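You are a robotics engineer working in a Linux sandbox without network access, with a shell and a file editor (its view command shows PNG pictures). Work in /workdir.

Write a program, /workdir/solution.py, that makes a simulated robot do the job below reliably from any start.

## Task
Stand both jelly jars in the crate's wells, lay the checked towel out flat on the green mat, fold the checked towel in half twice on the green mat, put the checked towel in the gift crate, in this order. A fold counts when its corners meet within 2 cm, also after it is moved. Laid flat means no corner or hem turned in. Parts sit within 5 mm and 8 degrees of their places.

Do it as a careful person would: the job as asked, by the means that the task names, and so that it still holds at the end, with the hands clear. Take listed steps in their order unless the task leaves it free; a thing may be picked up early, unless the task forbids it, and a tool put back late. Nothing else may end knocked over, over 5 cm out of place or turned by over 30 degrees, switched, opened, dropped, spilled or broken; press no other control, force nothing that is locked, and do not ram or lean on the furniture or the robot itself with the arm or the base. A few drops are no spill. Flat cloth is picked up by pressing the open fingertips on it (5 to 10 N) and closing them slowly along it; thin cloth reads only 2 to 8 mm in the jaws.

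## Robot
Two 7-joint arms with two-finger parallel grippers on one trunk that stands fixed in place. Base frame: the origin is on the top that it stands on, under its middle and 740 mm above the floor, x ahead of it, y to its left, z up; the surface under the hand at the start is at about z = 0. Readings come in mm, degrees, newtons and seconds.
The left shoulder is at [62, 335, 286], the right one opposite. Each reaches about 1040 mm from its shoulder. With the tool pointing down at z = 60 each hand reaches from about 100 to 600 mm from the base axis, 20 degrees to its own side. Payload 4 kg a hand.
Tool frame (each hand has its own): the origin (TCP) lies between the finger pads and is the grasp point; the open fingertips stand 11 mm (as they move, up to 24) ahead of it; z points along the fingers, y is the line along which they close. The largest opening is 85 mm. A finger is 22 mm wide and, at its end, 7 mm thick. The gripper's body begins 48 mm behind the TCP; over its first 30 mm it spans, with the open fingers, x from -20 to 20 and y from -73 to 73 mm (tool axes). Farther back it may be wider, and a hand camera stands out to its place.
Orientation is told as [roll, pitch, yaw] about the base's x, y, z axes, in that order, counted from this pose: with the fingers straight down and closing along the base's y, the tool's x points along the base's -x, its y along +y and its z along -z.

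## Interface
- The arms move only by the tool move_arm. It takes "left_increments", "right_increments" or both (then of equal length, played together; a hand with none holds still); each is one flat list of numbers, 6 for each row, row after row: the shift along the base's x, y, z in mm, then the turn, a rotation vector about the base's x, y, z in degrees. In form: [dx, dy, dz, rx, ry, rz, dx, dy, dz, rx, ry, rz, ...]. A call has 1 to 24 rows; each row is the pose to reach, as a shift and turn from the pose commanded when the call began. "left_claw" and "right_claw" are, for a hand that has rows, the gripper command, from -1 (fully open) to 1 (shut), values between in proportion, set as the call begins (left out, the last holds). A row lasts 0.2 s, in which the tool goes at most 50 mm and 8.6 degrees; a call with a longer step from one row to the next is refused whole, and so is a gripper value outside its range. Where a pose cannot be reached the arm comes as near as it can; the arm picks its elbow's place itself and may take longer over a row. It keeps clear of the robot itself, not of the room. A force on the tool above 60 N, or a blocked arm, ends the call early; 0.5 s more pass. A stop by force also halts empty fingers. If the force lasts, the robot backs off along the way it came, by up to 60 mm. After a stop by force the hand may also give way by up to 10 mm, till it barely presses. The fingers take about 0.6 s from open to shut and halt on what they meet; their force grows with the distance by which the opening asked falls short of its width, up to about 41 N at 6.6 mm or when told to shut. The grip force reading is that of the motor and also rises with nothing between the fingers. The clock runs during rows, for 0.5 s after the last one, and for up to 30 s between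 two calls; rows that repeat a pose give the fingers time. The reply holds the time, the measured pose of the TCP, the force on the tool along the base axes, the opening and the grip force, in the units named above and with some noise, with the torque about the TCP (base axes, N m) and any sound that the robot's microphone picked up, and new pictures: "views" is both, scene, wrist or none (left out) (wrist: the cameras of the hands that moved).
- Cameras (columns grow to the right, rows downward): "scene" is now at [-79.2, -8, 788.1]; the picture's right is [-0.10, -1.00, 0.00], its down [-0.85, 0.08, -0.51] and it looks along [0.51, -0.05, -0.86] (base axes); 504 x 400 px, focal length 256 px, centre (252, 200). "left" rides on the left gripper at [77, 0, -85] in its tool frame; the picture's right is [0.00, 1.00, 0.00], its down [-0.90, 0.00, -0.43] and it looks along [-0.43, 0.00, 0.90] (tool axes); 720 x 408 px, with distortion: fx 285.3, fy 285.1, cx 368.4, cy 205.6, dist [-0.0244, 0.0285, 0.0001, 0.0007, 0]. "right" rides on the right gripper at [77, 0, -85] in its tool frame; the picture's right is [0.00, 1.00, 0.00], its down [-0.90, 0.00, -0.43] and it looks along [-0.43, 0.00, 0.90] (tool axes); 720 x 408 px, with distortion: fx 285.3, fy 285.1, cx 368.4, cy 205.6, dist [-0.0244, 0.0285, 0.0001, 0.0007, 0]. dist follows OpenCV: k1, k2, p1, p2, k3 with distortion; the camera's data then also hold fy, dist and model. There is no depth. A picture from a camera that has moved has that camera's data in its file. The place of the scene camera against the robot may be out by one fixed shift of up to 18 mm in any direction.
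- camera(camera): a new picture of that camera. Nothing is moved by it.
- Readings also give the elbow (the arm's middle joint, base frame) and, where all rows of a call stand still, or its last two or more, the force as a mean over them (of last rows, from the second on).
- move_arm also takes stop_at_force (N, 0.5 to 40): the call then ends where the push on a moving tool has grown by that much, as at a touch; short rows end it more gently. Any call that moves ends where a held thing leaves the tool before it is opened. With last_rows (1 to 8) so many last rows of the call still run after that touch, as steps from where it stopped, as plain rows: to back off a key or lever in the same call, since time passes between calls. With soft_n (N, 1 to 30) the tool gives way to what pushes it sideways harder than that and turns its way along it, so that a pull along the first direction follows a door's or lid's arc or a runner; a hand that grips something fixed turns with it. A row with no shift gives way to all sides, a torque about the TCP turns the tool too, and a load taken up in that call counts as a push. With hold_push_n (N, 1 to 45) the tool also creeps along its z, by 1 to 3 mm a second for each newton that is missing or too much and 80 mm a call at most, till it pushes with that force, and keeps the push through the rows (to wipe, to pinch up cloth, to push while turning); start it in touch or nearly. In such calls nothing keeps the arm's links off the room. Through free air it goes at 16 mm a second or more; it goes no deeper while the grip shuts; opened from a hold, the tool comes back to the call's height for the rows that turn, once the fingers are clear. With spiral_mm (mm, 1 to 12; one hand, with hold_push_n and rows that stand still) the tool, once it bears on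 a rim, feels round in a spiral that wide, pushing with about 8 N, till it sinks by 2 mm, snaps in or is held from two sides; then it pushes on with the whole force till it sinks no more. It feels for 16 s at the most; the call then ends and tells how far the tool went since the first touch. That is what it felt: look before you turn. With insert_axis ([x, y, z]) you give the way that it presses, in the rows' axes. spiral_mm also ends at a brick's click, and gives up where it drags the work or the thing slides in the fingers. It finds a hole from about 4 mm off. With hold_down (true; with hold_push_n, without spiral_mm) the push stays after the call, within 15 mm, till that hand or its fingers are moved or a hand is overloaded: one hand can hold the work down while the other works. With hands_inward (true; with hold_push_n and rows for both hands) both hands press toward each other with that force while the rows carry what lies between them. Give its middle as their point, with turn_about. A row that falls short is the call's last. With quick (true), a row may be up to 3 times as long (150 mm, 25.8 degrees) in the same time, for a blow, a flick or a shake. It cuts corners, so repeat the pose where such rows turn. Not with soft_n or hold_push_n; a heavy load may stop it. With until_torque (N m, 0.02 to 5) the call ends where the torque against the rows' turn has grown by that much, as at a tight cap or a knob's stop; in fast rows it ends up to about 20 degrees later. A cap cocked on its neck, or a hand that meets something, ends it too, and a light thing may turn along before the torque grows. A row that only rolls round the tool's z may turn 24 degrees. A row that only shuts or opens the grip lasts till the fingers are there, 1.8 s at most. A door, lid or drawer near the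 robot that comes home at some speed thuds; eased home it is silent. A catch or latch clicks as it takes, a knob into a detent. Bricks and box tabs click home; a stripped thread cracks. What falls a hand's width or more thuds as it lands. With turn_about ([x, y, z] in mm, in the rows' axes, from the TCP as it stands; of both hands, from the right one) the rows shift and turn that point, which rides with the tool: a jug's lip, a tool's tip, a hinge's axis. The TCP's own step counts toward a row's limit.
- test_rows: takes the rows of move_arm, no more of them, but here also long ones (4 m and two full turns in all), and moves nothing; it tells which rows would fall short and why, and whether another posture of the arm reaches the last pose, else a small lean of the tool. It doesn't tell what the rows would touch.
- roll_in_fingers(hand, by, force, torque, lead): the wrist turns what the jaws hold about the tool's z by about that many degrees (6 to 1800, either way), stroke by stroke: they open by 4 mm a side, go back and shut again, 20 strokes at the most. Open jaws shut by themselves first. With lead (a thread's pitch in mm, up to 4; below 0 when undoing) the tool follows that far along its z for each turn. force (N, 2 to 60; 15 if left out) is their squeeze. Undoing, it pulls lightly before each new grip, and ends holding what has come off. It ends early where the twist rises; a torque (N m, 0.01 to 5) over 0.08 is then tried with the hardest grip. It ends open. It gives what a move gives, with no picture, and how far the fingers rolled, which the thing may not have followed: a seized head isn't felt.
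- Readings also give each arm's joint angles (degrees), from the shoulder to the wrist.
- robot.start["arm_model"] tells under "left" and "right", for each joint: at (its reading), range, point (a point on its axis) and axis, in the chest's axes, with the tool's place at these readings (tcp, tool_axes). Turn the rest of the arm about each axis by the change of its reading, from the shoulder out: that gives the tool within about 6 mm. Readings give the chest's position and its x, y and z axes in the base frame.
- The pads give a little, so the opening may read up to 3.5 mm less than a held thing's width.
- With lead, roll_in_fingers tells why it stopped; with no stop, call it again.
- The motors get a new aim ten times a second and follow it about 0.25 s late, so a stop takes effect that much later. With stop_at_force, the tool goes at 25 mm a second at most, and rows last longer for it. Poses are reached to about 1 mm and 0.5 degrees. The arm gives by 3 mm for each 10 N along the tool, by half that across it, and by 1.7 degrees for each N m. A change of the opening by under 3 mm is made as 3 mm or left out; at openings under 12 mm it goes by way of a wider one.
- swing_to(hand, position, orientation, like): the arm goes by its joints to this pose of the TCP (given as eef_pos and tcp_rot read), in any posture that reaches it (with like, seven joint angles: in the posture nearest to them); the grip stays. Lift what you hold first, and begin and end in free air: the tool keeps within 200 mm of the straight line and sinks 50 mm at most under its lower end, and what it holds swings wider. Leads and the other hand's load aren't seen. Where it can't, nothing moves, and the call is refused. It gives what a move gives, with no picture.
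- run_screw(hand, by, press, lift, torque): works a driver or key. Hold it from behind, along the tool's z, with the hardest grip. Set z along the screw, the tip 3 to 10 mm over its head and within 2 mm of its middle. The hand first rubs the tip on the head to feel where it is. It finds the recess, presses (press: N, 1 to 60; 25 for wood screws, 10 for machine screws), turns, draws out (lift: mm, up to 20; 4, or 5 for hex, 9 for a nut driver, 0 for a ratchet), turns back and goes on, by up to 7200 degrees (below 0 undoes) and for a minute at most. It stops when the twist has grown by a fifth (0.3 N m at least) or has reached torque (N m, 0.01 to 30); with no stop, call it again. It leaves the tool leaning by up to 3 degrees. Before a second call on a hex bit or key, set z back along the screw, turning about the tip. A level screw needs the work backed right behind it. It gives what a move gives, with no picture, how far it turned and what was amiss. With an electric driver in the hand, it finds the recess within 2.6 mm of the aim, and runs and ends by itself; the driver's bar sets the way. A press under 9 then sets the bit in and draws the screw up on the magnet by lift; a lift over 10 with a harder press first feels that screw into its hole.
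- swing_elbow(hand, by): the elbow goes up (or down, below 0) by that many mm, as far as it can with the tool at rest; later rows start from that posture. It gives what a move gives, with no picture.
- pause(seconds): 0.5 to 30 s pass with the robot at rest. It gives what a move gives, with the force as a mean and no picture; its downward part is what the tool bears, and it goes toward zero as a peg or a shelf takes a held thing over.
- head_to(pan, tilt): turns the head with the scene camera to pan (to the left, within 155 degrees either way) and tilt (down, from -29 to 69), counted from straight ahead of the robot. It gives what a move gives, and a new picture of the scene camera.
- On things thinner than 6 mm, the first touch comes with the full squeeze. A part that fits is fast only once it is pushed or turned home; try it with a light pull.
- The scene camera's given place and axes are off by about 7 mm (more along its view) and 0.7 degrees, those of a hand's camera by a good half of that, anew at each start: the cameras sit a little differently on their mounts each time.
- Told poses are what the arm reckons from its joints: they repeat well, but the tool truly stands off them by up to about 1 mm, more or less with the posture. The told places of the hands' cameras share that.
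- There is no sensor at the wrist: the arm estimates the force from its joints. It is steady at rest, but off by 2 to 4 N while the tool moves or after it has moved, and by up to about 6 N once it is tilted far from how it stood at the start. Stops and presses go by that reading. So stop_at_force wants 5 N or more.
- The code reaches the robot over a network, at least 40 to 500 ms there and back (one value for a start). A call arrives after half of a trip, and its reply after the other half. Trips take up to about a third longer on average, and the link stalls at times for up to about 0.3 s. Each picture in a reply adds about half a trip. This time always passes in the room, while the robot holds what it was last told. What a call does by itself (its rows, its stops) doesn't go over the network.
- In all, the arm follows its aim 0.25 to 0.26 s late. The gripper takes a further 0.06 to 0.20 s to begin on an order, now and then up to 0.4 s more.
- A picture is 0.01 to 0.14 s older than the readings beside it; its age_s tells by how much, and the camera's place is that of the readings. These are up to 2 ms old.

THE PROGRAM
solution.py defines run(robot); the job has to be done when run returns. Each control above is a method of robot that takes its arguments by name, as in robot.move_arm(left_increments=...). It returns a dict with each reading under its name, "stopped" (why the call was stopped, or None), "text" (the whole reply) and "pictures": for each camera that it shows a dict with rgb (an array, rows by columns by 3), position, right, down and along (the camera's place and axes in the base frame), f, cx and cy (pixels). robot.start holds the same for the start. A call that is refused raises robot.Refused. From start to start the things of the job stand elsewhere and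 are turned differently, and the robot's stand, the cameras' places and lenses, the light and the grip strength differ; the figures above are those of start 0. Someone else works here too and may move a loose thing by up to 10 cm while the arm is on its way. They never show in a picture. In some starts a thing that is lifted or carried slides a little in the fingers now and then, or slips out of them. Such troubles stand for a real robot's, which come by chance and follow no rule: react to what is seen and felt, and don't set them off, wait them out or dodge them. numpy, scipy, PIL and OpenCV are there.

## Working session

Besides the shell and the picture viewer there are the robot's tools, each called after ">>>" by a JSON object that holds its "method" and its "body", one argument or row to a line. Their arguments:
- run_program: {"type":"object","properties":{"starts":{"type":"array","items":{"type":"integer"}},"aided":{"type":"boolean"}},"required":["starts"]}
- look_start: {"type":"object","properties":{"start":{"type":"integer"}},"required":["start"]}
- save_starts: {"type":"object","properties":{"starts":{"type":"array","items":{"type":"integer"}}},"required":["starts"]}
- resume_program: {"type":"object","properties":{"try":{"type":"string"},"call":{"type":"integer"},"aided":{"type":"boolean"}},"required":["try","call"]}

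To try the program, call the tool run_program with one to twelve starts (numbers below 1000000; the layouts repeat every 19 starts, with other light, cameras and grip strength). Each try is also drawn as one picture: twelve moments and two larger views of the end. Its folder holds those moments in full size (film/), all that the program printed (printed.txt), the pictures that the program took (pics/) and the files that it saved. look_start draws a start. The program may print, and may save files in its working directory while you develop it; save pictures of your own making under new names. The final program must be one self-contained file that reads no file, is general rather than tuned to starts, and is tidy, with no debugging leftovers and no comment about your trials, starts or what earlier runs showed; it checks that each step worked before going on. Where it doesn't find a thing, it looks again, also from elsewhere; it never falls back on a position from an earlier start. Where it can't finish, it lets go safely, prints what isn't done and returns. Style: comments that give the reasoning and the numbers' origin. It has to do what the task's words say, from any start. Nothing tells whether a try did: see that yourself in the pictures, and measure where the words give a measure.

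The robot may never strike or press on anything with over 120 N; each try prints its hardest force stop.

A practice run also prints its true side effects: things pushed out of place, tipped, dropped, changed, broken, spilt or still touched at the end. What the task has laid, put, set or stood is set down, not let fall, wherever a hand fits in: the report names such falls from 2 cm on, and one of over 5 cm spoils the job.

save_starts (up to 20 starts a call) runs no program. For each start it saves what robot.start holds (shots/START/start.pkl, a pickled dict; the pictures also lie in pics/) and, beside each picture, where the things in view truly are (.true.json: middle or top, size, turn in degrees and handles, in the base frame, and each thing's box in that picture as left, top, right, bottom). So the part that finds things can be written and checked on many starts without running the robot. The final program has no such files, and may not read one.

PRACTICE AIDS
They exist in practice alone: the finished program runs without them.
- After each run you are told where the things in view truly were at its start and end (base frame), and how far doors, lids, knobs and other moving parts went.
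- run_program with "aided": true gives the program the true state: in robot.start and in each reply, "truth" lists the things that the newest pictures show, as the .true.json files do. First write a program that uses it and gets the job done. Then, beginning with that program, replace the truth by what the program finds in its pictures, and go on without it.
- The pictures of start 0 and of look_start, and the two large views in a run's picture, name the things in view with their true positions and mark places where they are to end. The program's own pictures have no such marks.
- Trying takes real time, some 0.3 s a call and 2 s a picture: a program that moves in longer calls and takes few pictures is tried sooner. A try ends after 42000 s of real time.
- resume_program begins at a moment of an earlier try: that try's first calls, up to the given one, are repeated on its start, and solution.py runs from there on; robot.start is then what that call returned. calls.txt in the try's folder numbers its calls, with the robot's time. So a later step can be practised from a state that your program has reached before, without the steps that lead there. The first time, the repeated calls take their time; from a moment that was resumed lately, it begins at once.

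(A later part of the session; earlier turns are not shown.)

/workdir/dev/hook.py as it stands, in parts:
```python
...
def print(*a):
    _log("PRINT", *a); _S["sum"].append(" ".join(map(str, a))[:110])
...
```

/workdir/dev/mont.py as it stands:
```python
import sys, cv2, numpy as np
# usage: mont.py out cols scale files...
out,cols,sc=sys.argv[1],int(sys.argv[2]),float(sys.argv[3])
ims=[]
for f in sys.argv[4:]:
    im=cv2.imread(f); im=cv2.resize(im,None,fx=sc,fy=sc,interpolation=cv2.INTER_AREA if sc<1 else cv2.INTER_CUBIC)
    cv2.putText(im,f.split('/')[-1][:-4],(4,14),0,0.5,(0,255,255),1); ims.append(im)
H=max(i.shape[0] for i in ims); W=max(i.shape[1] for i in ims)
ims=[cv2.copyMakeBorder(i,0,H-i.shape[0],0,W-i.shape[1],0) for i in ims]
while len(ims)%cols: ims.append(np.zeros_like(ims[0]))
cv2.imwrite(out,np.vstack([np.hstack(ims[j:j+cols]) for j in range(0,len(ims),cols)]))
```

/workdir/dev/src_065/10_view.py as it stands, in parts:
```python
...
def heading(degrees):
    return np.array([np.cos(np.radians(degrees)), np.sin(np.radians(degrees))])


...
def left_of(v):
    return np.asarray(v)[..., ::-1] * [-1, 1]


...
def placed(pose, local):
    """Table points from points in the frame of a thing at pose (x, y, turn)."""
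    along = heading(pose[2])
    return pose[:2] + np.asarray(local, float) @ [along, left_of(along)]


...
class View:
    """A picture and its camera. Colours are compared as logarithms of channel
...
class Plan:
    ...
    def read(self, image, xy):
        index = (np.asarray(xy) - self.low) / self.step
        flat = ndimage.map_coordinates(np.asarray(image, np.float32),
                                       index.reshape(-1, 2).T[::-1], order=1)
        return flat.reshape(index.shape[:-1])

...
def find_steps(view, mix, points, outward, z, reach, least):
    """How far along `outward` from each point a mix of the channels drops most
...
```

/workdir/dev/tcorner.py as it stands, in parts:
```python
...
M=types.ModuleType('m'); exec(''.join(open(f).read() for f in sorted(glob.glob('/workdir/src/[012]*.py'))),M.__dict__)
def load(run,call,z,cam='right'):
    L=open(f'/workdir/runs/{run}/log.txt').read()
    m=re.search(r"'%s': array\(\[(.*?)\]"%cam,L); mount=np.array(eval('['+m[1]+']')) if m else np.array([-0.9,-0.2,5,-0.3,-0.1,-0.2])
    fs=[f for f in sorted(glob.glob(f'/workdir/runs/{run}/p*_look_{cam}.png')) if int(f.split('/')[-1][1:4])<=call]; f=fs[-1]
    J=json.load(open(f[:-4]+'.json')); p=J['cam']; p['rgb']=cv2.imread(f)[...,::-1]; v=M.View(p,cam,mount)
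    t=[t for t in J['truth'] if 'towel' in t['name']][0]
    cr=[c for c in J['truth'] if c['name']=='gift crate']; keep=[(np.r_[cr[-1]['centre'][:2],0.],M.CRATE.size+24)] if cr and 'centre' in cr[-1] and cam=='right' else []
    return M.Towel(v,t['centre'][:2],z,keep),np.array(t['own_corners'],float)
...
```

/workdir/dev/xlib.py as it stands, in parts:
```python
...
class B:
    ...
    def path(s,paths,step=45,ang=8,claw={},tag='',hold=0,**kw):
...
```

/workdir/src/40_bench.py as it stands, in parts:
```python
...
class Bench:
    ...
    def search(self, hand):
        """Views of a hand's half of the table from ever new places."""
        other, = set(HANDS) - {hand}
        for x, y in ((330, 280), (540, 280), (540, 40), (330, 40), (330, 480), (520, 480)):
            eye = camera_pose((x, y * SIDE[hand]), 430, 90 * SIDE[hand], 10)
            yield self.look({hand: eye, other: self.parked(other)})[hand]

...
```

View /workdir/view/m.png

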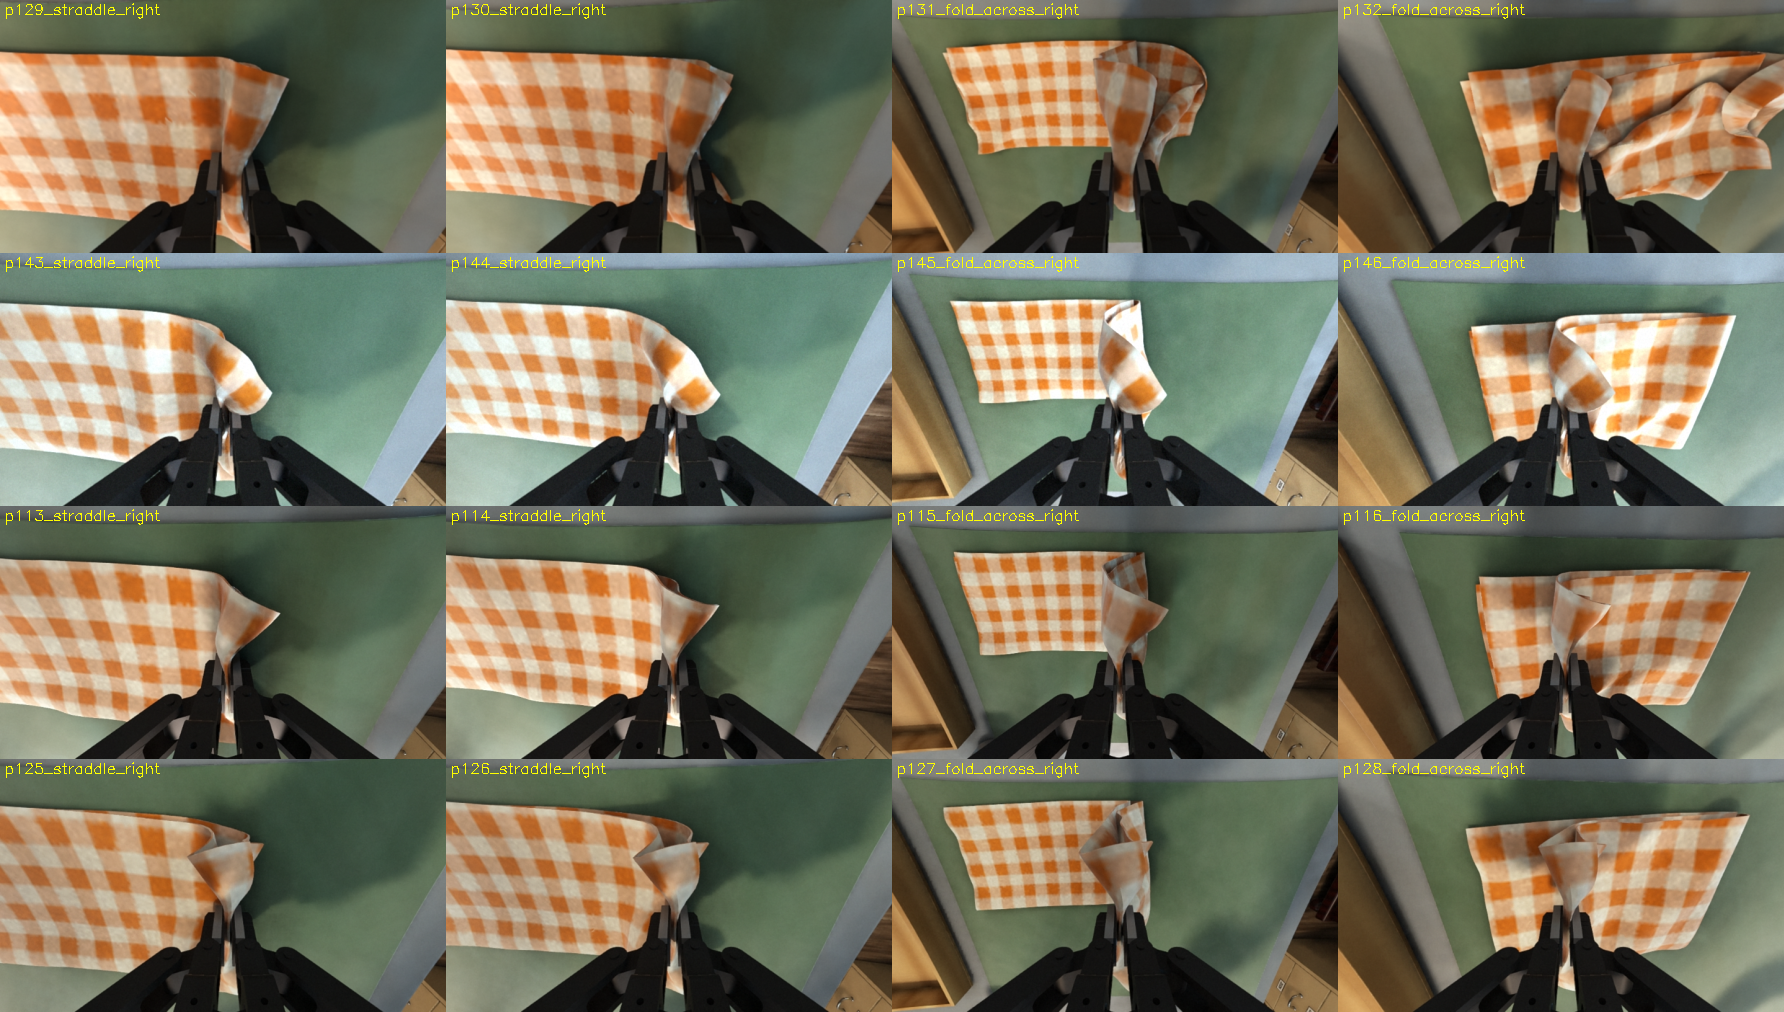

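```bash
cd /workdir; ls runs/066_start194/film | head -20; python3 dev/mont.py view/m.png 2 1.0 runs/066_start194/p001_look_right.png runs/066_start194/p00[23]_look_right.png $(ls runs/066_start194/p*_look_right.png | tail -1) $(ls runs/066_start194/film/*.png | tail -1); cat start0/pics/000_scene.json | head -c 600; python3 - <<'E'
import pickle,glob
s=pickle.load(open(sorted(glob.glob('shots/*/start.pkl'))[0],'rb'))
print([ (j['range']) for j in s['arm_model']['right']['joints']] if 'joints' in s['arm_model']['right'] else s['arm_model']['right'])
E
```

```text
00_0s.png
01_27s.png
02_44s.png
03_70s.png
04_98s.png
05_129s.png
06_153s.png
07_201s.png
08_242s.png
09_304s.png
10_356s.png
11_444s.png
{"position": [-79.2, -8.0, 788.1], "right": [-0.0985, -0.9951, 0.0], "down": [-0.8533, 0.0844, -0.5145], "along": [0.512, -0.0507, -0.8575], "f": 255.8, "cx": 252.0, "cy": 200.0, "age_s": 0.042}{'at': [-31.17, 39.61, -62.98, 81.19, 35.17, 80.27, 147.97], 'range': [[-175.0, 175.0], [-126.0, 126.0], [-175.0, 175.0], [2.0, 145.0], [-175.0, 175.0], [-117.0, 117.0], [-175.0, 175.0]], 'point': [[60.0, -330.0, -128.3], [57.2, -334.6, 0.0], [168.7, -409.5, 162.1], [281.2, -474.1, 327.8], [453.0, -360.2, 296.4], [541.4, -304.6, 278.6], [541.4, -304.4, 111.1]], 'axis': [[0.0, 0.0, 1.0], [0.5176, 0.8557, 0.0], [-0.5455, 0.3299, -0.7705], [-0.3521, 0.744, 0.5679], [-0.8351, -0.5237, 0.1683], [-0.5312, 0.8472, 0.0001], [-0.0006, -0.0004, 1.0]], 'slides': [False, False, False, False, False, False, False], 'tcp': [541.5, -304.4, -30.9], 'tool_axes': [[-1.0, -0.001, -0.0006], [-0.001, 1.0, 0.0004], [0.0006, 0.0004, -1.0]]}
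```

View /workdir/view/m.png

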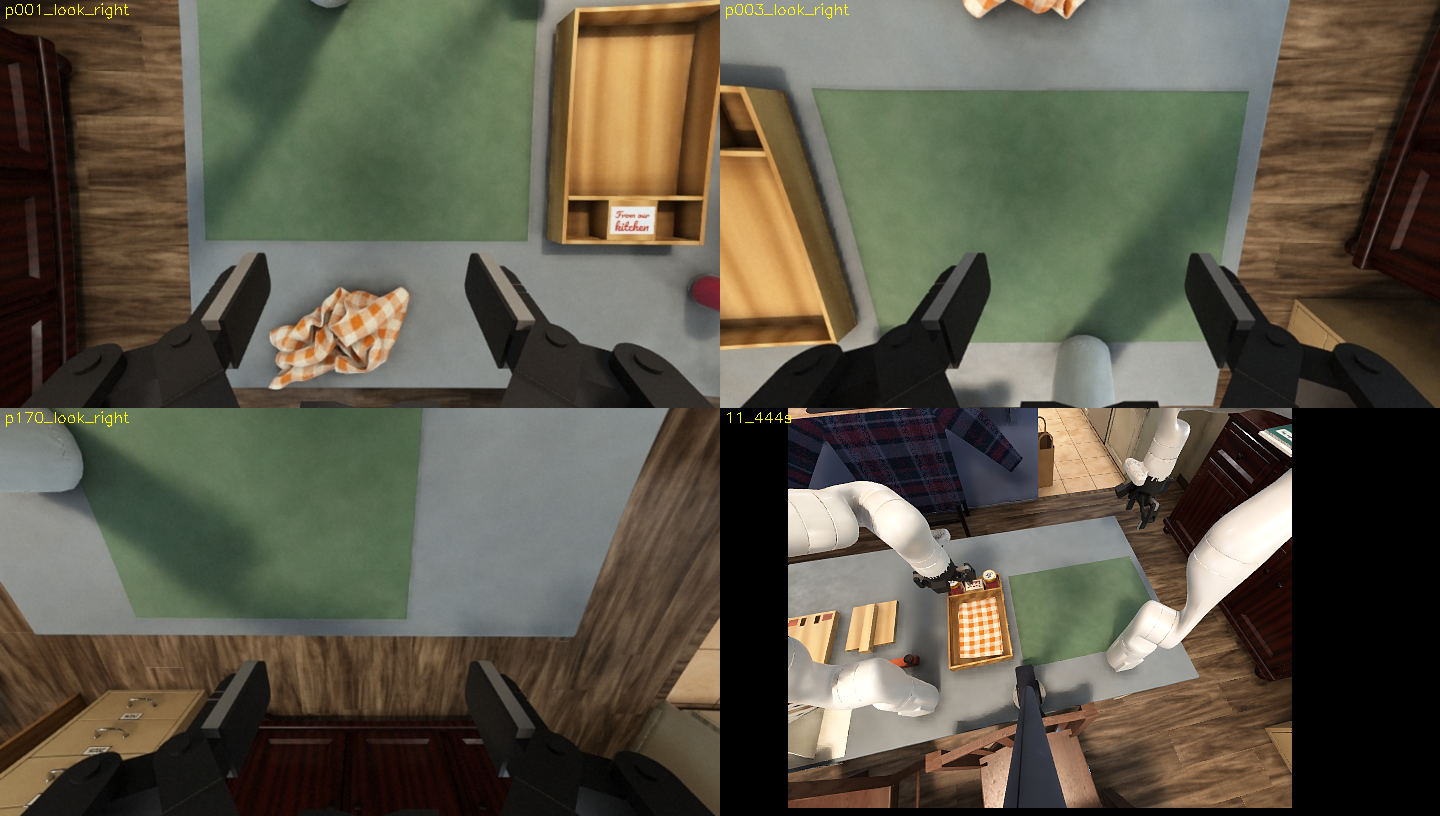

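```bash
cd /workdir; cat > dev/s_tmp.py <<'E'
import sys; sys.path.insert(0,'dev')
from tcorner import *
from types import SimpleNamespace
for run in sorted(glob.glob('runs/066_*'))+sorted(glob.glob('runs/037_*')):
    L=open(run+'/log.txt').read()
    m=re.search(r"NOTE survey .*?\] \[(.*?)\] \[(.*?)\].*'right': array\(\[(.*?)\]",L)
    if not m: continue
    mat=np.array(m[1].split(),float); mount=np.array(eval('['+m[3]+']')); out=[]
    for f in sorted(glob.glob(run+'/p*_look_right.png'))[:2]+sorted(glob.glob(run+'/p*_look_right.png'))[-3:-1]:
        J=json.load(open(f[:-4]+'.json')); p=J['cam']; p['rgb']=cv2.imread(f)[...,::-1]; v=M.View(p,'right',mount)
        pts=M.placed(mat,[(x,-270-48) for x in range(0,190,8)]); o=-M.left_of(M.heading(mat[2]))
        s,g=M.find_steps(v,(-1,0,1),pts,np.tile(o,(len(pts),1)),0,36,0.1)
        out.append(f"{318+np.median(s[g]):.1f}±{np.std(s[g]):.1f} n{g.sum()}" if g.any() else '-')
    print(run[5:],mat,out)
E
python3 dev/s_tmp.py
```

```text
066_start190 [ 283.8 -220.4   -0. ] ['297.5±0.3 n24', '296.6±0.4 n24', '296.5±0.2 n24', '296.3±0.3 n20']
066_start191 [ 283.4 -221.3    0. ] ['298.2±0.2 n24', '298.4±0.3 n24', '298.1±0.2 n24', '297.9±0.3 n24']
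066_start192 [ 284.6 -221.7    0. ] ['298.5±0.2 n24', '298.4±0.2 n24', '298.4±0.1 n22', '298.0±0.2 n19']
066_start193 [ 284.6 -221.4    0. ] ['295.9±0.2 n24', '296.4±0.2 n24', '295.1±0.3 n24', '295.9±0.3 n24']
066_start194 [ 284.  -270.3    0. ] ['298.5±0.4 n24', '298.9±0.2 n24', '-', '298.5±0.2 n23']
066_start195 [ 283.5 -221.    -0.1] ['298.6±0.1 n24', '298.3±0.1 n24', '-', '298.4±0.2 n24']
066_start199 [ 285.3 -220.8   -0.1] ['296.9±0.3 n24', '296.1±0.2 n24', '-', '-']
066_start204 [ 234.7 -270.     0.1] ['298.1±0.3 n24', '298.1±0.2 n24', '-', '298.2±0.2 n18']
037_start0 [ 284.4 -221.2    0.1] ['297.5±0.3 n24', '295.9±0.2 n24', '298.0±0.5 n24', '296.0±0.3 n24']
037_start1 [ 283.9 -220.9   -0. ] ['298.2±0.3 n24', '298.8±0.2 n24', '298.0±0.3 n24', '298.5±0.7 n24']
037_start10 [ 284.9 -319.2    0.1] ['298.9±0.2 n24', '299.2±0.3 n24', '298.9±0.4 n24', '-']
037_start11 [ 234.7 -269.5    0.1] ['298.1±0.4 n24', '298.3±0.2 n24', '298.5±0.2 n24', '297.7±0.2 n24']
037_start14 [ 234.8 -269.6   -0.1] ['298.1±0.4 n24', '298.9±0.2 n24', '298.7±0.3 n18', '299.0±0.4 n24']
037_start18 [ 284.5 -220.2   -0.1] ['298.7±0.2 n24', '298.5±0.2 n24', '298.5±0.2 n24', '-']
037_start2 [ 284.  -219.4    0. ] ['298.5±0.2 n24', '298.9±0.2 n24', '299.1±0.4 n24', '297.5±0.3 n24']
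037_start3 [ 284.2 -220.    -0. ] ['299.4±0.2 n24', '298.4±0.3 n24', '298.8±0.2 n24', '-']
037_start4 [ 284.7 -271.     0.1] ['299.1±0.4 n24', '298.6±0.2 n24', '299.0±0.2 n24', '-']
037_start5 [ 284.3 -219.9    0. ] ['298.9±0.3 n24', '298.5±0.5 n24', '298.0±0.3 n24', '299.4±0.4 n24']
037_start7 [ 284.7 -270.    -0. ] ['299.0±0.2 n24', '298.4±0.2 n24', '298.9±0.2 n24', '-']
037_start9 [ 283.3 -220.7   -0.1] ['296.6±0.2 n24', '297.3±0.2 n24', '296.1±0.2 n24', '296.6±0.2 n24']
```

```bash
cd /workdir && ls && ls dev src && wc -l src/* && cat src/00_head.py src/10_view.py
```

```text
__pycache__
dev
pics
runs
shots
solution.py
src
start0
view
dev:
b1.py
b2.py
b3.py
brief.sh
build.sh
cl.py
draw.py
e1.py
e2.py
e3.py
e4.py
folds.py
hook.py
kin.py
last.sh
lays.py
lg.py
m4.py
mock.py
mock2.py
mont.py
old_towel.py
ov.py
ov2.py
s5.py
s6.py
s7.py
s8.py
s9.py
s_tmp.py
seq.py
show.sh
src_031
src_037
src_045
src_065
src_old
tcal.py
tcal2.py
tcorner.py
tedge.py
tlid.py
tm.py
trank.py
tseat.py
tseg.py
tstripe.py
ttow.py
vl.py
w0.py
w1.py
w2.py
w3.py
w4.py
w5.py
w6lib.py
w7.py
x10.py
x11.py
x12.py
x13.py
x8.py
x9.py
xlib.py
y1.py
y1b.py
y2.py
y3.py
ylib.py
z1.py
z2.py
zoom.py

src:
00_head.py
10_view.py
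15_kinds.py
20_towel.py
30_arms.py
40_bench.py
50_jars.py
60_cloth.py
65_fold.py
70_run.py
   52 src/00_head.py
  248 src/10_view.py
    2 src/15_kinds.py
  255 src/20_towel.py
  200 src/30_arms.py
  132 src/40_bench.py
  130 src/50_jars.py
  351 src/60_cloth.py
  231 src/65_fold.py
   31 src/70_run.py
 1632 total
"""Stand two jars in the crate's wells, spread the towel on the mat, fold it twice
and lay it in the crate. Lengths are in mm, angles in degrees, all in the base frame."""

import itertools

import cv2
import numpy as np
from scipy import ndimage
from scipy.optimize import least_squares
from scipy.spatial.transform import Rotation


class Box:
    """A kind of rectangular thing: its size, and the mix in which it stands out
    from the grey table by at least twice `contrast`."""

    def __init__(self, size, height, mix, contrast):
        self.size, self.height, self.mix, self.contrast = np.array(size), height, mix, contrast


WORK_AREA = ((0, -750), (800, 600))
FINGER_SHADOWS = [np.array([
    (232, 242), (278, 242), (278, 305), (232, 400), (505, 400), (452, 305), (452, 242), (498, 242),
    (545, 305), (600, 322), (720, 385), (720, 408), (0, 408), (0, 385), (130, 322), (185, 305)])]
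LABEL_RADIUS, LID_RADIUS = 21.0, 25.5

PERIOD = 36.0

HEM_PHASE = 13.7
TOWEL_LONG, TOWEL_SHORT = 436.0, 297.0
STRIPE_DEPTHS = np.array([TOWEL_LONG, TOWEL_SHORT]) / 2 % PERIOD + PERIOD / 4

HANDS = ("left", "right")
SIDE = {"left": 1, "right": -1}
FINGERS_DOWN = np.diag([-1.0, 1, -1])
FINGER = 23.0
WRIST = 310.0
CAMERA = np.array([77.0, 0, -85])
CAMERA_TILT = 25.5
NEAREST, FARTHEST = 272.0, 700.0
OPEN = 85.0
TRAVEL = 140.0

JAR_RADIUS, JAR_HEIGHT, JAR_GRASP = 28.0, 82.0, 41.0
CRATE_FLOOR = 5.0
WELLS = np.array([(136.5, -67), (136.5, 67)])
BAY_MIDDLE, BAY_SIZE = np.array([-34.0, 0]), np.array([267.0, 196])


class Setback(Exception):
    """A step did not come off; the message says what was seen or felt."""

# ---------------------------------------------------------------- pictures

def unit(v):
    v = np.asarray(v, float)
    return v / (np.linalg.norm(v, axis=-1, keepdims=True) + 1e-12)


def heading(degrees):
    return np.array([np.cos(np.radians(degrees)), np.sin(np.radians(degrees))])


def bearing(v):
    return np.degrees(np.arctan2(v[1], v[0]))


def left_of(v):
    return np.asarray(v)[..., ::-1] * [-1, 1]


def dist(a, b):
    return np.linalg.norm(np.subtract(a, b), axis=-1)


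def at_height(xy, z):
    xy = np.asarray(xy, float)
    return np.concatenate([xy, np.broadcast_to(z, xy.shape[:-1])[..., None]], -1)


def placed(pose, local):
    """Table points from points in the frame of a thing at pose (x, y, turn)."""
    along = heading(pose[2])
    return pose[:2] + np.asarray(local, float) @ [along, left_of(along)]


def local_to(pose, xy):
    along = heading(pose[2])
    return (np.asarray(xy, float) - pose[:2]) @ np.array([along, left_of(along)]).T


def wrapped(degrees, middle=0):
    return (degrees - middle + 180) % 360 - 180 + middle


def disc(radius):
    return cv2.getStructuringElement(cv2.MORPH_ELLIPSE, (2 * int(radius) + 1,) * 2)


def blur(image, sigma):
    return cv2.GaussianBlur(np.asarray(image, np.float32), (0, 0), sigma)


class View:
    """A picture and its camera. Colours are compared as logarithms of channel
    ratios, which shadows and exposure leave alone."""

    def __init__(self, picture, camera, mount=np.zeros(6)):
        self.camera = camera
        self.told_place = np.array(picture["position"], float)
        self.told_axes = np.array([picture[k] for k in ("right", "down", "along")], float)
        self.focal = np.array([picture["f"], picture.get("fy", picture["f"])])
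        self.centre = np.array([picture["cx"], picture["cy"]])
        self.lens = list(picture.get("dist", [0.0] * 5))
        self.rgb = np.asarray(picture["rgb"], np.float32)
        self.clear = np.ones(self.rgb.shape[:2], np.float32)
        if camera != "scene":
            for finger in FINGER_SHADOWS:
                cv2.fillPoly(self.clear, [finger], 0.0)
        self.set_mount(mount)

    def set_mount(self, mount):
        """Correct the told pose by a shift (mm) and turn (degrees) in camera axes."""
        self.place = self.told_place + mount[:3] @ self.told_axes
        self.axes = Rotation.from_rotvec(mount[3:], degrees=True).as_matrix() @ self.told_axes

    def pixels(self, points):
        ray = (points - self.place) @ self.axes.T
        x, y = np.moveaxis(ray[..., :2] / np.maximum(ray[..., 2:], 1.0), -1, 0)
        k1, k2, p1, p2, k3 = self.lens
        r = np.minimum(x * x + y * y, 4.0)
        radial = 1 + r * (k1 + r * (k2 + r * k3))
        return self.centre + self.focal * np.stack(
            [x * radial + 2 * p1 * x * y + p2 * (r + 2 * x * x),
             y * radial + 2 * p2 * x * y + p1 * (r + 2 * y * y)], -1)

    def sample(self, points):
        """The colours at a 2-D array of base points, and which of them are in sight."""
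        uv = self.pixels(points).astype(np.float32)
        rgb = cv2.remap(self.rgb, uv, None, cv2.INTER_LINEAR, borderMode=cv2.BORDER_REPLICATE)
        return rgb, cv2.remap(self.clear, uv, None, cv2.INTER_LINEAR) > 0.99


def log_ratio(rgb, over, under):
    # The offset keeps the grain of dark pixels from looking like colour.
    return np.log((rgb[..., over] + 6) / (rgb[..., under] + 6))


def share(rgb, mix):
    """A mix of the channels relative to the brightness."""
    return rgb @ np.float32(mix) / (rgb.mean(-1) + 6)


class Plan:
    """A view redrawn as seen from straight above on the plane at height z;
    columns run along x and rows along y."""

    def __init__(self, view, low, high, z, step):
        self.low, self.step = np.array(low, float), step
        xs, ys = (np.arange(a, b, step) for a, b in zip(low, high))
        self.xy = np.stack(np.meshgrid(xs, ys), -1)
        self.rgb, self.seen = view.sample(at_height(self.xy, z))

    def read(self, image, xy):
        index = (np.asarray(xy) - self.low) / self.step
        flat = ndimage.map_coordinates(np.asarray(image, np.float32),
                                       index.reshape(-1, 2).T[::-1], order=1)
        return flat.reshape(index.shape[:-1])

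    def inside(self, pose, size):
        return (np.abs(local_to(pose, self.xy)) < np.asarray(size) / 2).all(-1)


# ---------------------------------------------------------------- mat, crate and jars

def find_box(view, kind):
    """The rough pose of the mat or the crate: a patch of its size and colour
    with another colour all round it. None if there is none in the picture."""
    plan = Plan(view, *WORK_AREA, kind.height / 2, 5.0)
    tone = share(plan.rgb, kind.mix)
    vote = np.where(plan.seen, np.clip(tone / kind.contrast - 1, -1, 1), 0)
    reach = np.arange(-70, 71) * plan.step
    grid = np.stack(np.meshgrid(reach, reach), -1)
    best, pose = 0.8, None
    for turn in range(-45, 46, 5):
        out = np.abs(grid @ np.array([heading(turn), left_of(heading(turn))]).T) - kind.size / 2
        patch, border = out.max(-1) < 0, np.abs(out.max(-1) - 20) < 12
        score = cv2.filter2D(vote, -1, patch / patch.sum() - border / border.sum(),
                             borderType=cv2.BORDER_CONSTANT)
        if score.max() > best:
            best, pose = score.max(), np.r_[plan.xy.reshape(-1, 2)[score.argmax()], turn]
    return pose


def box_outline(kind):
    """Points along a box's upper outer edge in its own frame, and their outward normals."""
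    points, normals = [], []
    for normal in np.array([[1.0, 0], [0, 1], [-1, 0], [0, -1]]):
        half = np.abs(left_of(normal)) @ kind.size / 2 - 12
        run = np.arange(-half, half, 8.0)[:, None]
        points += list(normal * kind.size / 2 + run * left_of(normal))
        normals += [normal] * len(run)
    return np.array(points), np.array(normals)


def find_steps(view, mix, points, outward, z, reach, least):
    """How far along `outward` from each point a mix of the channels drops most
    steeply, and whether it drops there by the share `least` of the brightness."""
    offsets = np.arange(-reach - 4, reach + 4.1, 0.5)
    rgb, seen = view.sample(at_height(points[:, None] + offsets[:, None] * outward[:, None], z))
    level = ndimage.gaussian_filter1d(rgb @ np.float32(mix), 2, axis=1)
    drop = level[:, :-10] - level[:, 10:]
    # The centre of the slope, unlike its peak, stays put in a grainy picture.
    slope = np.maximum(-np.gradient(level, axis=1), 0) ** 2
    slope *= np.abs(np.arange(len(offsets)) - 5 - drop.argmax(1)[:, None]) <= 6
    good = seen.all(1) & (drop.max(1) > least * rgb.mean((1, 2)))
    return slope @ offsets / (slope.sum(1) + 1e-9), good


def fit_boxes(views, boxes, mounts=None):
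    """Refine the poses in `boxes` (kind: pose) on their outlines in the views and,
    if `mounts` is given, the hand cameras' mounting errors with them: seen from
    opposite sides, a mounting error shifts an outline in opposite directions.
    Returns for each box how many points fit to a pixel, in the direction that has fewer."""
    kinds, cameras = list(boxes), list(mounts or {})

    def unpack(x):
        for i, kind in enumerate(kinds):
            boxes[kind] = x[3 * i:3 * i + 3].copy()
        for camera, mount in zip(cameras, x[3 * len(kinds):].reshape(-1, 6)):
            mounts[camera] = mount.copy()
        for view in views:
            if view.camera in cameras:
                view.set_mount(mounts[view.camera])

    def misfits(x):
        unpack(x)
        return [((view.pixels(at_height(placed(boxes[kind], local), z)) - found) * across).sum(-1)
                for view, kind, local, z, found, across in edges]

    def residuals(x):
        # The cameras are told to within about 4 mm and 0.4 degrees.
        prior = x[3 * len(kinds):].reshape(-1, 6) / [3, 3, 5, 0.4, 0.4, 0.4]
        misfit = np.concatenate(misfits(x))
        return np.r_[misfit / (1 + (misfit / slack) ** 2) ** 0.35, prior.ravel()]

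    x = np.concatenate([boxes[k] for k in kinds] + [mounts[c] for c in cameras])
    for reach, slack in ((22, 4.0), (8, 1.0), (4, 0.5)):
        edges = []
        for view, kind in itertools.product(views, kinds):
            local, normals = box_outline(kind)
            points = placed(boxes[kind], local)
            outward = placed(boxes[kind], normals) - boxes[kind][:2]
            # Where the camera sees a wall from outside, the outline is that wall's foot.
            z = kind.height * (((view.place[:2] - points) * outward).sum(1) < 0)
            shift, good = find_steps(view, kind.mix, points, outward, z[:, None], reach, kind.contrast)
            found = points + shift[:, None] * outward
            uv = view.pixels(at_height(found, z))
            across = left_of(unit(view.pixels(at_height(found + left_of(outward), z)) - uv))
            edges.append((view, kind, local[good], z[good], uv[good], across[good]))
        if sum(len(edge[2]) for edge in edges) < 20:
            return dict.fromkeys(kinds, 0)
        x = least_squares(residuals, x, x_scale="jac", max_nfev=15).x
    fitting = {kind: np.zeros(2) for kind in kinds}
    for (_, kind, local, *_), misfit in zip(edges, misfits(x)):
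        fitting[kind] += (np.abs(local[np.abs(misfit) < 1]) == kind.size / 2).sum(0)
    return {kind: counts.min() for kind, counts in fitting.items()}


def find_lids(view, low, high, z):
    """The centres of the jar lids at height z: a white label in a gold ring. Glare
    can bleach part of the ring, and there the white ends at the lid's edge instead."""
    plan = Plan(view, low, high, z, 2.0)
    yellow = share(plan.rgb, (0.5, 0.5, -1))
    x, y = np.meshgrid(*[np.arange(-15, 16) * plan.step] * 2)
    radius, sector = np.hypot(x, y), (np.arctan2(y, x) / np.pi * 4) // 1 % 8
    gold = []
    for k in range(8):
        ring = (sector == k) & (radius > LABEL_RADIUS) & (radius < LID_RADIUS)
        label = (sector == k) & (np.abs(radius - LABEL_RADIUS + 6) < 3)
        gold.append(cv2.filter2D(yellow, -1, ring / ring.sum() - label / label.sum()))
    gold = np.sort(gold, 0)
    score = np.minimum(gold, 0.4).mean(0) * (gold[0] > -0.1)
    score *= cv2.erode(plan.seen.astype(np.uint8), disc(13))
    spokes = heading(np.arange(0, 360, 7.5)).T
    nudges = np.stack(np.meshgrid(*[np.arange(-6, 6.1, 0.25)] * 2), -1).reshape(-1, 1, 2)
    lids = []
    for centre in plan.xy[(score > 0.12) & (score == cv2.dilate(score, disc(15)))]:
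        for _ in range(2):
            start = centre + (LABEL_RADIUS + 2) * spokes
            shift, good = find_steps(view, (-0.2, 0, 1), start, spokes, z, 5, 0.1)
            radii = dist(start + shift[:, None] * spokes, centre + nudges)
            off = np.minimum(np.abs(radii - LABEL_RADIUS), np.abs(radii - LID_RADIUS) + 0.2)
            best = (np.minimum(off, 1.5) ** 2 * good).sum(1).argmin()
            centre = centre + nudges[best, 0]
        if (good & (off[best] < 1.2)).mean() > 0.65 and all(dist(centre, c) > 30 for c in lids):
            lids.append(centre)
    return lids
```

```bash
cd /workdir && cat src/15_kinds.py src/20_towel.py
```

```text
MAT = Box((390.0, 540.0), 2.0, (-0.6, 1, -0.4), 0.1)
CRATE = Box((347.0, 208.0), 40.0, (1, 0, -1), 0.3)
# ---------------------------------------------------------------- the towel

class Towel:
    """The towel's outline in one view, and which stretches of it are hems."""

    STEP = 2.0  # spacing of the outline's points

    def __init__(self, view, centre, z, keep_out=()):
        plan = self.plan = Plan(view, np.subtract(centre, (400, 420)), np.add(centre, (400, 420)),
                                z, 1.25)
        self.dye = blur(log_ratio(plan.rgb, 0, 2), 0.8)
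        self.mask = self.segment(keep_out)
        self.area = self.mask.sum() * plan.step ** 2
        if self.area > 0:
            self.trace()

    def segment(self, keep_out):
        """The dark checks show as dots of dye that nothing else on the table has.
        All three shades are equally bright in the red channel, so the region is
        grown from the dots up to the strongest edge in that channel."""
        plan, px = self.plan, 1 / self.plan.step
        free = plan.seen.copy()
        for pose, size in keep_out:
            free &= ~plan.inside(pose, size)
        yellow = blur(log_ratio(plan.rgb, 1, 2), 2 * px)
        dots = cv2.morphologyEx(yellow, cv2.MORPH_TOPHAT, disc(15 * px)) > 0.25
        dots &= free & (log_ratio(plan.rgb, 0, 1) > 0.2) & (plan.rgb[..., 0] > 60)
        dots = cv2.morphologyEx(dots.astype(np.uint8), cv2.MORPH_OPEN, disc(2 * px))
        groups, count = ndimage.label(ndimage.distance_transform_edt(1 - dots) < 24 * px)
        if dots.sum() < 600 * px * px:
            return np.zeros_like(free)
        sizes = [ndimage.label(dots * (groups == k + 1))[1] for k in range(count)]
        dots = dots * (groups == np.argmax(sizes) + 1)
        away = ndimage.distance_transform_edt(1 - dots) * plan.step
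        red = blur(plan.rgb[..., 0], 1)
        bright = red / (blur(red * dots, 20 * px) / (blur(dots, 20 * px) + 1e-6) + 1)
        # Overexposed orange turns yellow-green, but the mat is far darker.
        green = (blur(share(plan.rgb, MAT.mix), 1) > MAT.contrast) & (bright < 0.75)
        grey = (away > 35) & (away < 80) & free & ~green
        cast = np.percentile(self.dye[grey], 30) if grey.sum() > 500 else 0.0
        warm = (self.dye > cast + 0.3) & (bright > 0.7) & (away < 28) & ~green & free
        cool = (self.dye < cast + 0.08) & (bright < 0.9)
        seeds = np.zeros(free.shape, np.int32)
        seeds[cv2.erode((green | cool | (bright < 0.4)).astype(np.uint8), disc(1)) > 0] = 1
        seeds[away > 34] = 1
        seeds[cv2.erode(warm.astype(np.uint8), disc(2)) > 0] = 2
        # What is out of sight seeds neither side, and its black border lets nothing through.
        relief = np.repeat((red * free).astype(np.uint8)[..., None], 3, -1)
        grown = (cv2.watershed(relief, seeds * free) == 2) & free
        grown = cv2.morphologyEx(grown.astype(np.uint8), cv2.MORPH_CLOSE, disc(3))
        parts, count = ndimage.label(cv2.morphologyEx(grown, cv2.MORPH_OPEN, disc(2)))
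        if count == 0:
            return np.zeros_like(free)
        return ndimage.binary_fill_holes(parts == np.bincount(parts.ravel())[1:].argmax() + 1)

    def trace(self):
        plan = self.plan
        contour = max(cv2.findContours(self.mask.astype(np.uint8), cv2.RETR_EXTERNAL,
                                       cv2.CHAIN_APPROX_NONE)[0], key=len)
        if cv2.contourArea(contour, True) < 0:
            contour = contour[::-1]
        line = ndimage.gaussian_filter1d(plan.low + contour[:, 0] * plan.step, 1.5, 0, mode="wrap")
        along = np.r_[0, np.cumsum(dist(line, np.roll(line, -1, 0)))]
        even = np.arange(0, along[-1], self.STEP)
        line = np.stack([np.interp(even, along[:-1], c, period=along[-1]) for c in line.T], -1)
        self.tangent = unit(np.roll(line, -6, 0) - np.roll(line, 6, 0))
        inward = left_of(self.tangent)
        # The mask ends one pixel short of the edge.
        self.line = line - plan.step * inward
        self.cut = plan.read(plan.seen, self.line - 5 * inward) < 0.5

        # Beside a hem the stripes run parallel to the outline, and a dyed stripe
        # begins right at the hem or half a period in. Folds cut the checks anywhere.
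        depth = np.arange(3, 3 + PERIOD, 1.5)
        strip = np.minimum(plan.read(self.dye, self.line[:, None] + depth[:, None] * inward[:, None]), 1.6)
        strip -= strip.mean(1, keepdims=True)
        span = int(PERIOD / self.STEP)
        wave = ndimage.uniform_filter1d(strip @ np.exp(-2j * np.pi * depth / PERIOD), span, mode="wrap")
        power = ndimage.uniform_filter1d((strip ** 2).sum(1), span, mode="wrap")
        wave *= np.exp(2j * np.pi * HEM_PHASE / PERIOD) / np.sqrt(power * len(depth) / 2 + 1e-6)
        self.wave = wave
        self.hem = np.where(self.cut, 0, wave.real - 0.5 * np.sign(wave.real) * np.minimum(
            np.abs(wave.imag), 2 * np.abs(wave.real)))

    def stretch(self, index, start, end):
        """Indices of the outline from `start` to `end` mm past a point (before it if negative)."""
        steps = np.arange(abs(start), abs(end), self.STEP) / self.STEP
        return (index + np.sign(end) * steps).astype(int) % len(self.line)

    def tips(self):
        """The places where the outline turns outward sharply."""
        line = self.line
        back, on = unit(np.roll(line, 12, 0) - line), unit(np.roll(line, -12, 0) - line)
        turn = np.degrees(np.arctan2((left_of(-back) * on).sum(1), (-back * on).sum(1)))
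        peaks = (turn > 35) & (turn == ndimage.maximum_filter1d(turn, 35, mode="wrap"))
        found = [self.tip_at(i) for i in np.flatnonzero(peaks) if not self.cut[i]]
        found.sort(key=lambda tip: -tip.quality)
        return [tip for i, tip in enumerate(found)
                if all(dist(tip.point, better.point) > 30 for better in found[:i])]

    def tip_at(self, index):
        """A tip is a corner of the towel where two hems meet at a right angle. The
        hems are also tried further out, past a curled or turned-in end."""
        point = self.line[index]
        near = self.plan.xy[self.mask]
        tip = Tip(point, unit(near[dist(near, point) < 55].mean(0) - point))
        for start, end, worth in ((10, 64, 1.0), (35, 95, 0.8), (60, 120, 0.6)):
            sides = [self.stretch(index, sign * start, sign * end) for sign in (1, -1)]
            lines = [fit_line(self.line[side]) for side in sides]
            hems = np.array([direction for _, direction in lines])
            hemlike = min(abs(self.hem[side[7:]].mean()) for side in sides)
            if hemlike < 0.55 or left_of(hems[0]) @ hems[1] < np.cos(np.radians(20)):
                continue
            corner = crossing(*lines)
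            gap = dist(self.line, corner).min()
            quality = worth * np.clip((40 - gap) / 34, 0, 1)
            if quality > tip.quality:
                tip = Tip(corner, unit(hems.sum(0)), hems, quality, gap)
        return tip

    def hem_ends(self):
        """Points 16 mm short of where a hem leaves the outline; gaps of 20 mm are bridged."""
        found = []
        for sign in (1, -1):
            hem = ndimage.maximum_filter1d(sign * self.hem > 0.55, 11, mode="wrap")
            hem = ndimage.minimum_filter1d(hem, 11 + 16, mode="wrap")
            found += [Tip(self.line[i], left_of(self.tangent[i]))
                      for i in np.flatnonzero(hem != np.roll(hem, 1))]
        return found

    def hem_between(self, a, b):
        """How much of the straight way from a to b has a hem beside it."""
        along = unit(b - a)
        local = (self.line - a) @ np.array([along, left_of(along)]).T
        beside = (local[:, 0] > 0) & (local[:, 0] < dist(a, b)) & (np.abs(local[:, 1]) < 35)
        beside &= np.abs(self.tangent @ along) > 0.9
        return abs(self.hem[beside & (np.abs(self.hem) > 0.55)].sum()) * self.STEP

    def quad(self):
        """The corners of the four straight sides that fit the outline best, in the
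        order near right, far right, far left, near left."""
        corners = cv2.boxPoints(cv2.minAreaRect(self.line.astype(np.float32))).astype(float)
        middle = corners.mean(0)
        corners = np.array(sorted(corners, key=lambda c: bearing(c - middle)))
        for band in (25, 8):
            lines = []
            for a, b in zip(corners, np.roll(corners, -1, 0)):
                along = unit(b - a)
                local = (self.line - a) @ np.array([along, left_of(along)]).T
                side = (np.abs(local[:, 1]) < band) & (self.tangent @ along > 0.8)
                lines.append(fit_line(self.line[side]) if side.sum() > 10 else (a, along))
            corners = np.array([crossing(lines[i - 1], lines[i]) for i in range(4)])
        return corners

    def halfway(self, a, b, inset):
        """The point `inset` inside the side from corner a to corner b that halves the cloth.
        The checks are centred on the towel, so it is on the nearest edge of a stripe,
        even where a ruffled end makes the outline's middle a few mm out."""
        along = unit(b - a)
        point = (a + b) / 2 + 25 * left_of(along)
        run, band = np.arange(-PERIOD, PERIOD, 1.0), np.arange(-9, 9, 2.0)
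        strip = self.plan.read(self.dye, point + run[:, None, None] * along + band[:, None] * left_of(along))
        strip = np.minimum(strip, 1.6).mean(1)
        dyed = np.angle((strip - strip.mean()) @ np.exp(2j * np.pi * run / PERIOD)) * PERIOD / (2 * np.pi)
        return self.inside_edge(point + (dyed % (PERIOD / 2) - PERIOD / 4) * along, left_of(along), inset)

    def inside_edge(self, point, inward, inset):
        """The point, moved along `inward` to lie `inset` inside the outline a finger's width around."""
        local = local_to(np.r_[point, bearing(inward)], self.line)
        edge = (np.abs(local[:, 1]) < 14) & (np.abs(local[:, 0]) < 60)
        if not edge.any():
            raise Setback("the towel's edge is not straight")
        return point + (np.percentile(local[edge, 0], 25) + inset) * inward

    def corner_frame(self, number):
        """A corner of the quad, and the ways from it along the long and the short side."""
        corners = self.quad()
        return corners[number], unit(corners[[3 - number, number ^ 1]] - corners[number])

    def stripes(self, corner, ways):
        """The two sets of stripes near a corner: the direction across each, and how
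        far from the corner the middle of a dyed stripe lies, give or take whole periods."""
        offsets = self.plan.xy - corner
        weight = np.maximum(1 - (dist(offsets, 56 * ways.sum(0)) / 48) ** 2, 0)
        near = weight > 0
        dye = np.minimum(self.dye[near], 1.6)
        dye = weight[near] * (dye - np.average(dye, weights=weight[near]))
        normals, depths = [], []
        for way in ways:
            trials = heading(bearing(way) + np.arange(-12, 12.1, 0.5)).T
            waves = dye @ np.exp(2j * np.pi / PERIOD * offsets[near] @ trials.T)
            best = np.abs(waves).argmax()
            normals.append(trials[best])
            depths.append(np.angle(waves[best]) * PERIOD / (2 * np.pi))
        return np.array(normals), np.array(depths)

    def first_stripes(self, number):
        """Which of the two possible depths the first dyed stripes have at a corner of the flat towel."""
        _, depths = self.stripes(*self.corner_frame(number))
        return STRIPE_DEPTHS + PERIOD / 2 * np.round((depths - STRIPE_DEPTHS) / (PERIOD / 2))

    def top_corner(self, number, first_stripes):
        """Where the top layer's own corner lies. Against the layers below its edge
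        hardly shows, but its checks tell, if it is at most 28 mm inside the outline."""
        corner, ways = self.corner_frame(number)
        normals, depths = self.stripes(corner, ways)
        return corner + np.linalg.solve(normals, (depths - first_stripes + 8) % PERIOD - 8)


class Tip:
    """A point of the outline; `quality` runs from 0 for a mere fold to 1 for a
    corner of the towel that lies flat, and `gap` is how much of a corner is missing."""

    def __init__(self, point, inward, hems=(), quality=0.0, gap=0.0):
        self.point, self.inward, self.hems, self.quality, self.gap = point, inward, hems, quality, gap

    def hem_towards(self, other):
        """The hem that runs from this corner to another point, if one does."""
        along = unit(other.point - self.point)
        return next((hem for hem in self.hems if hem @ along > np.cos(np.radians(20))), None)


def fit_line(points):
    """A point on the line through the points and its direction, from first to last."""
    fit = cv2.fitLine(points.astype(np.float32), cv2.DIST_L1, 0, 0.01, 0.01).ravel().astype(float)
    return fit[2:], fit[:2] * (1 if fit[:2] @ (points[-1] - points[0]) >= 0 else -1)


def crossing(first, second):
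    (a, u), (b, v) = first, second
    return a + u * ((b - a) @ left_of(v)) / (u @ left_of(v) + 1e-9)


def ranked_pairs(towel):
    """Pairs of places to hold the towel up by, the most promising first.

    Held by two corners of a hem it hangs flat. Held by one corner and a point
    on one of its hems, that corner's other hem hangs straight and offers two
    corners next time. Held by any two far points, it trails a corner. A hem
    that is not in sight all the way may have a flap on it, which stays draped over it."""
    pairs = []
    for a, b in itertools.combinations(towel.tips() + towel.hem_ends(), 2):
        span = dist(a.point, b.point)
        if span < 190:
            continue
        ends = [p.quality * (p.hem_towards(q) is not None) for p, q in ((a, b), (b, a))]
        if span > TOWEL_LONG + 25:
            ends = [0, 0]
        long = span > TOWEL_SHORT + 35
        uncovered = min(towel.hem_between(a.point, b.point) / (0.85 * span - 25), 1) ** 2
        worth = max(ends) * (800 if long else 400) + min(ends) * (400 if span > TOWEL_SHORT - 35 else 100)
        score = span * (0.8 + 0.6 * uncovered) + worth * (0.3 + 0.7 * uncovered)
        pairs.append((score, a, b))
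    return sorted(pairs, key=lambda pair: -pair[0])
```

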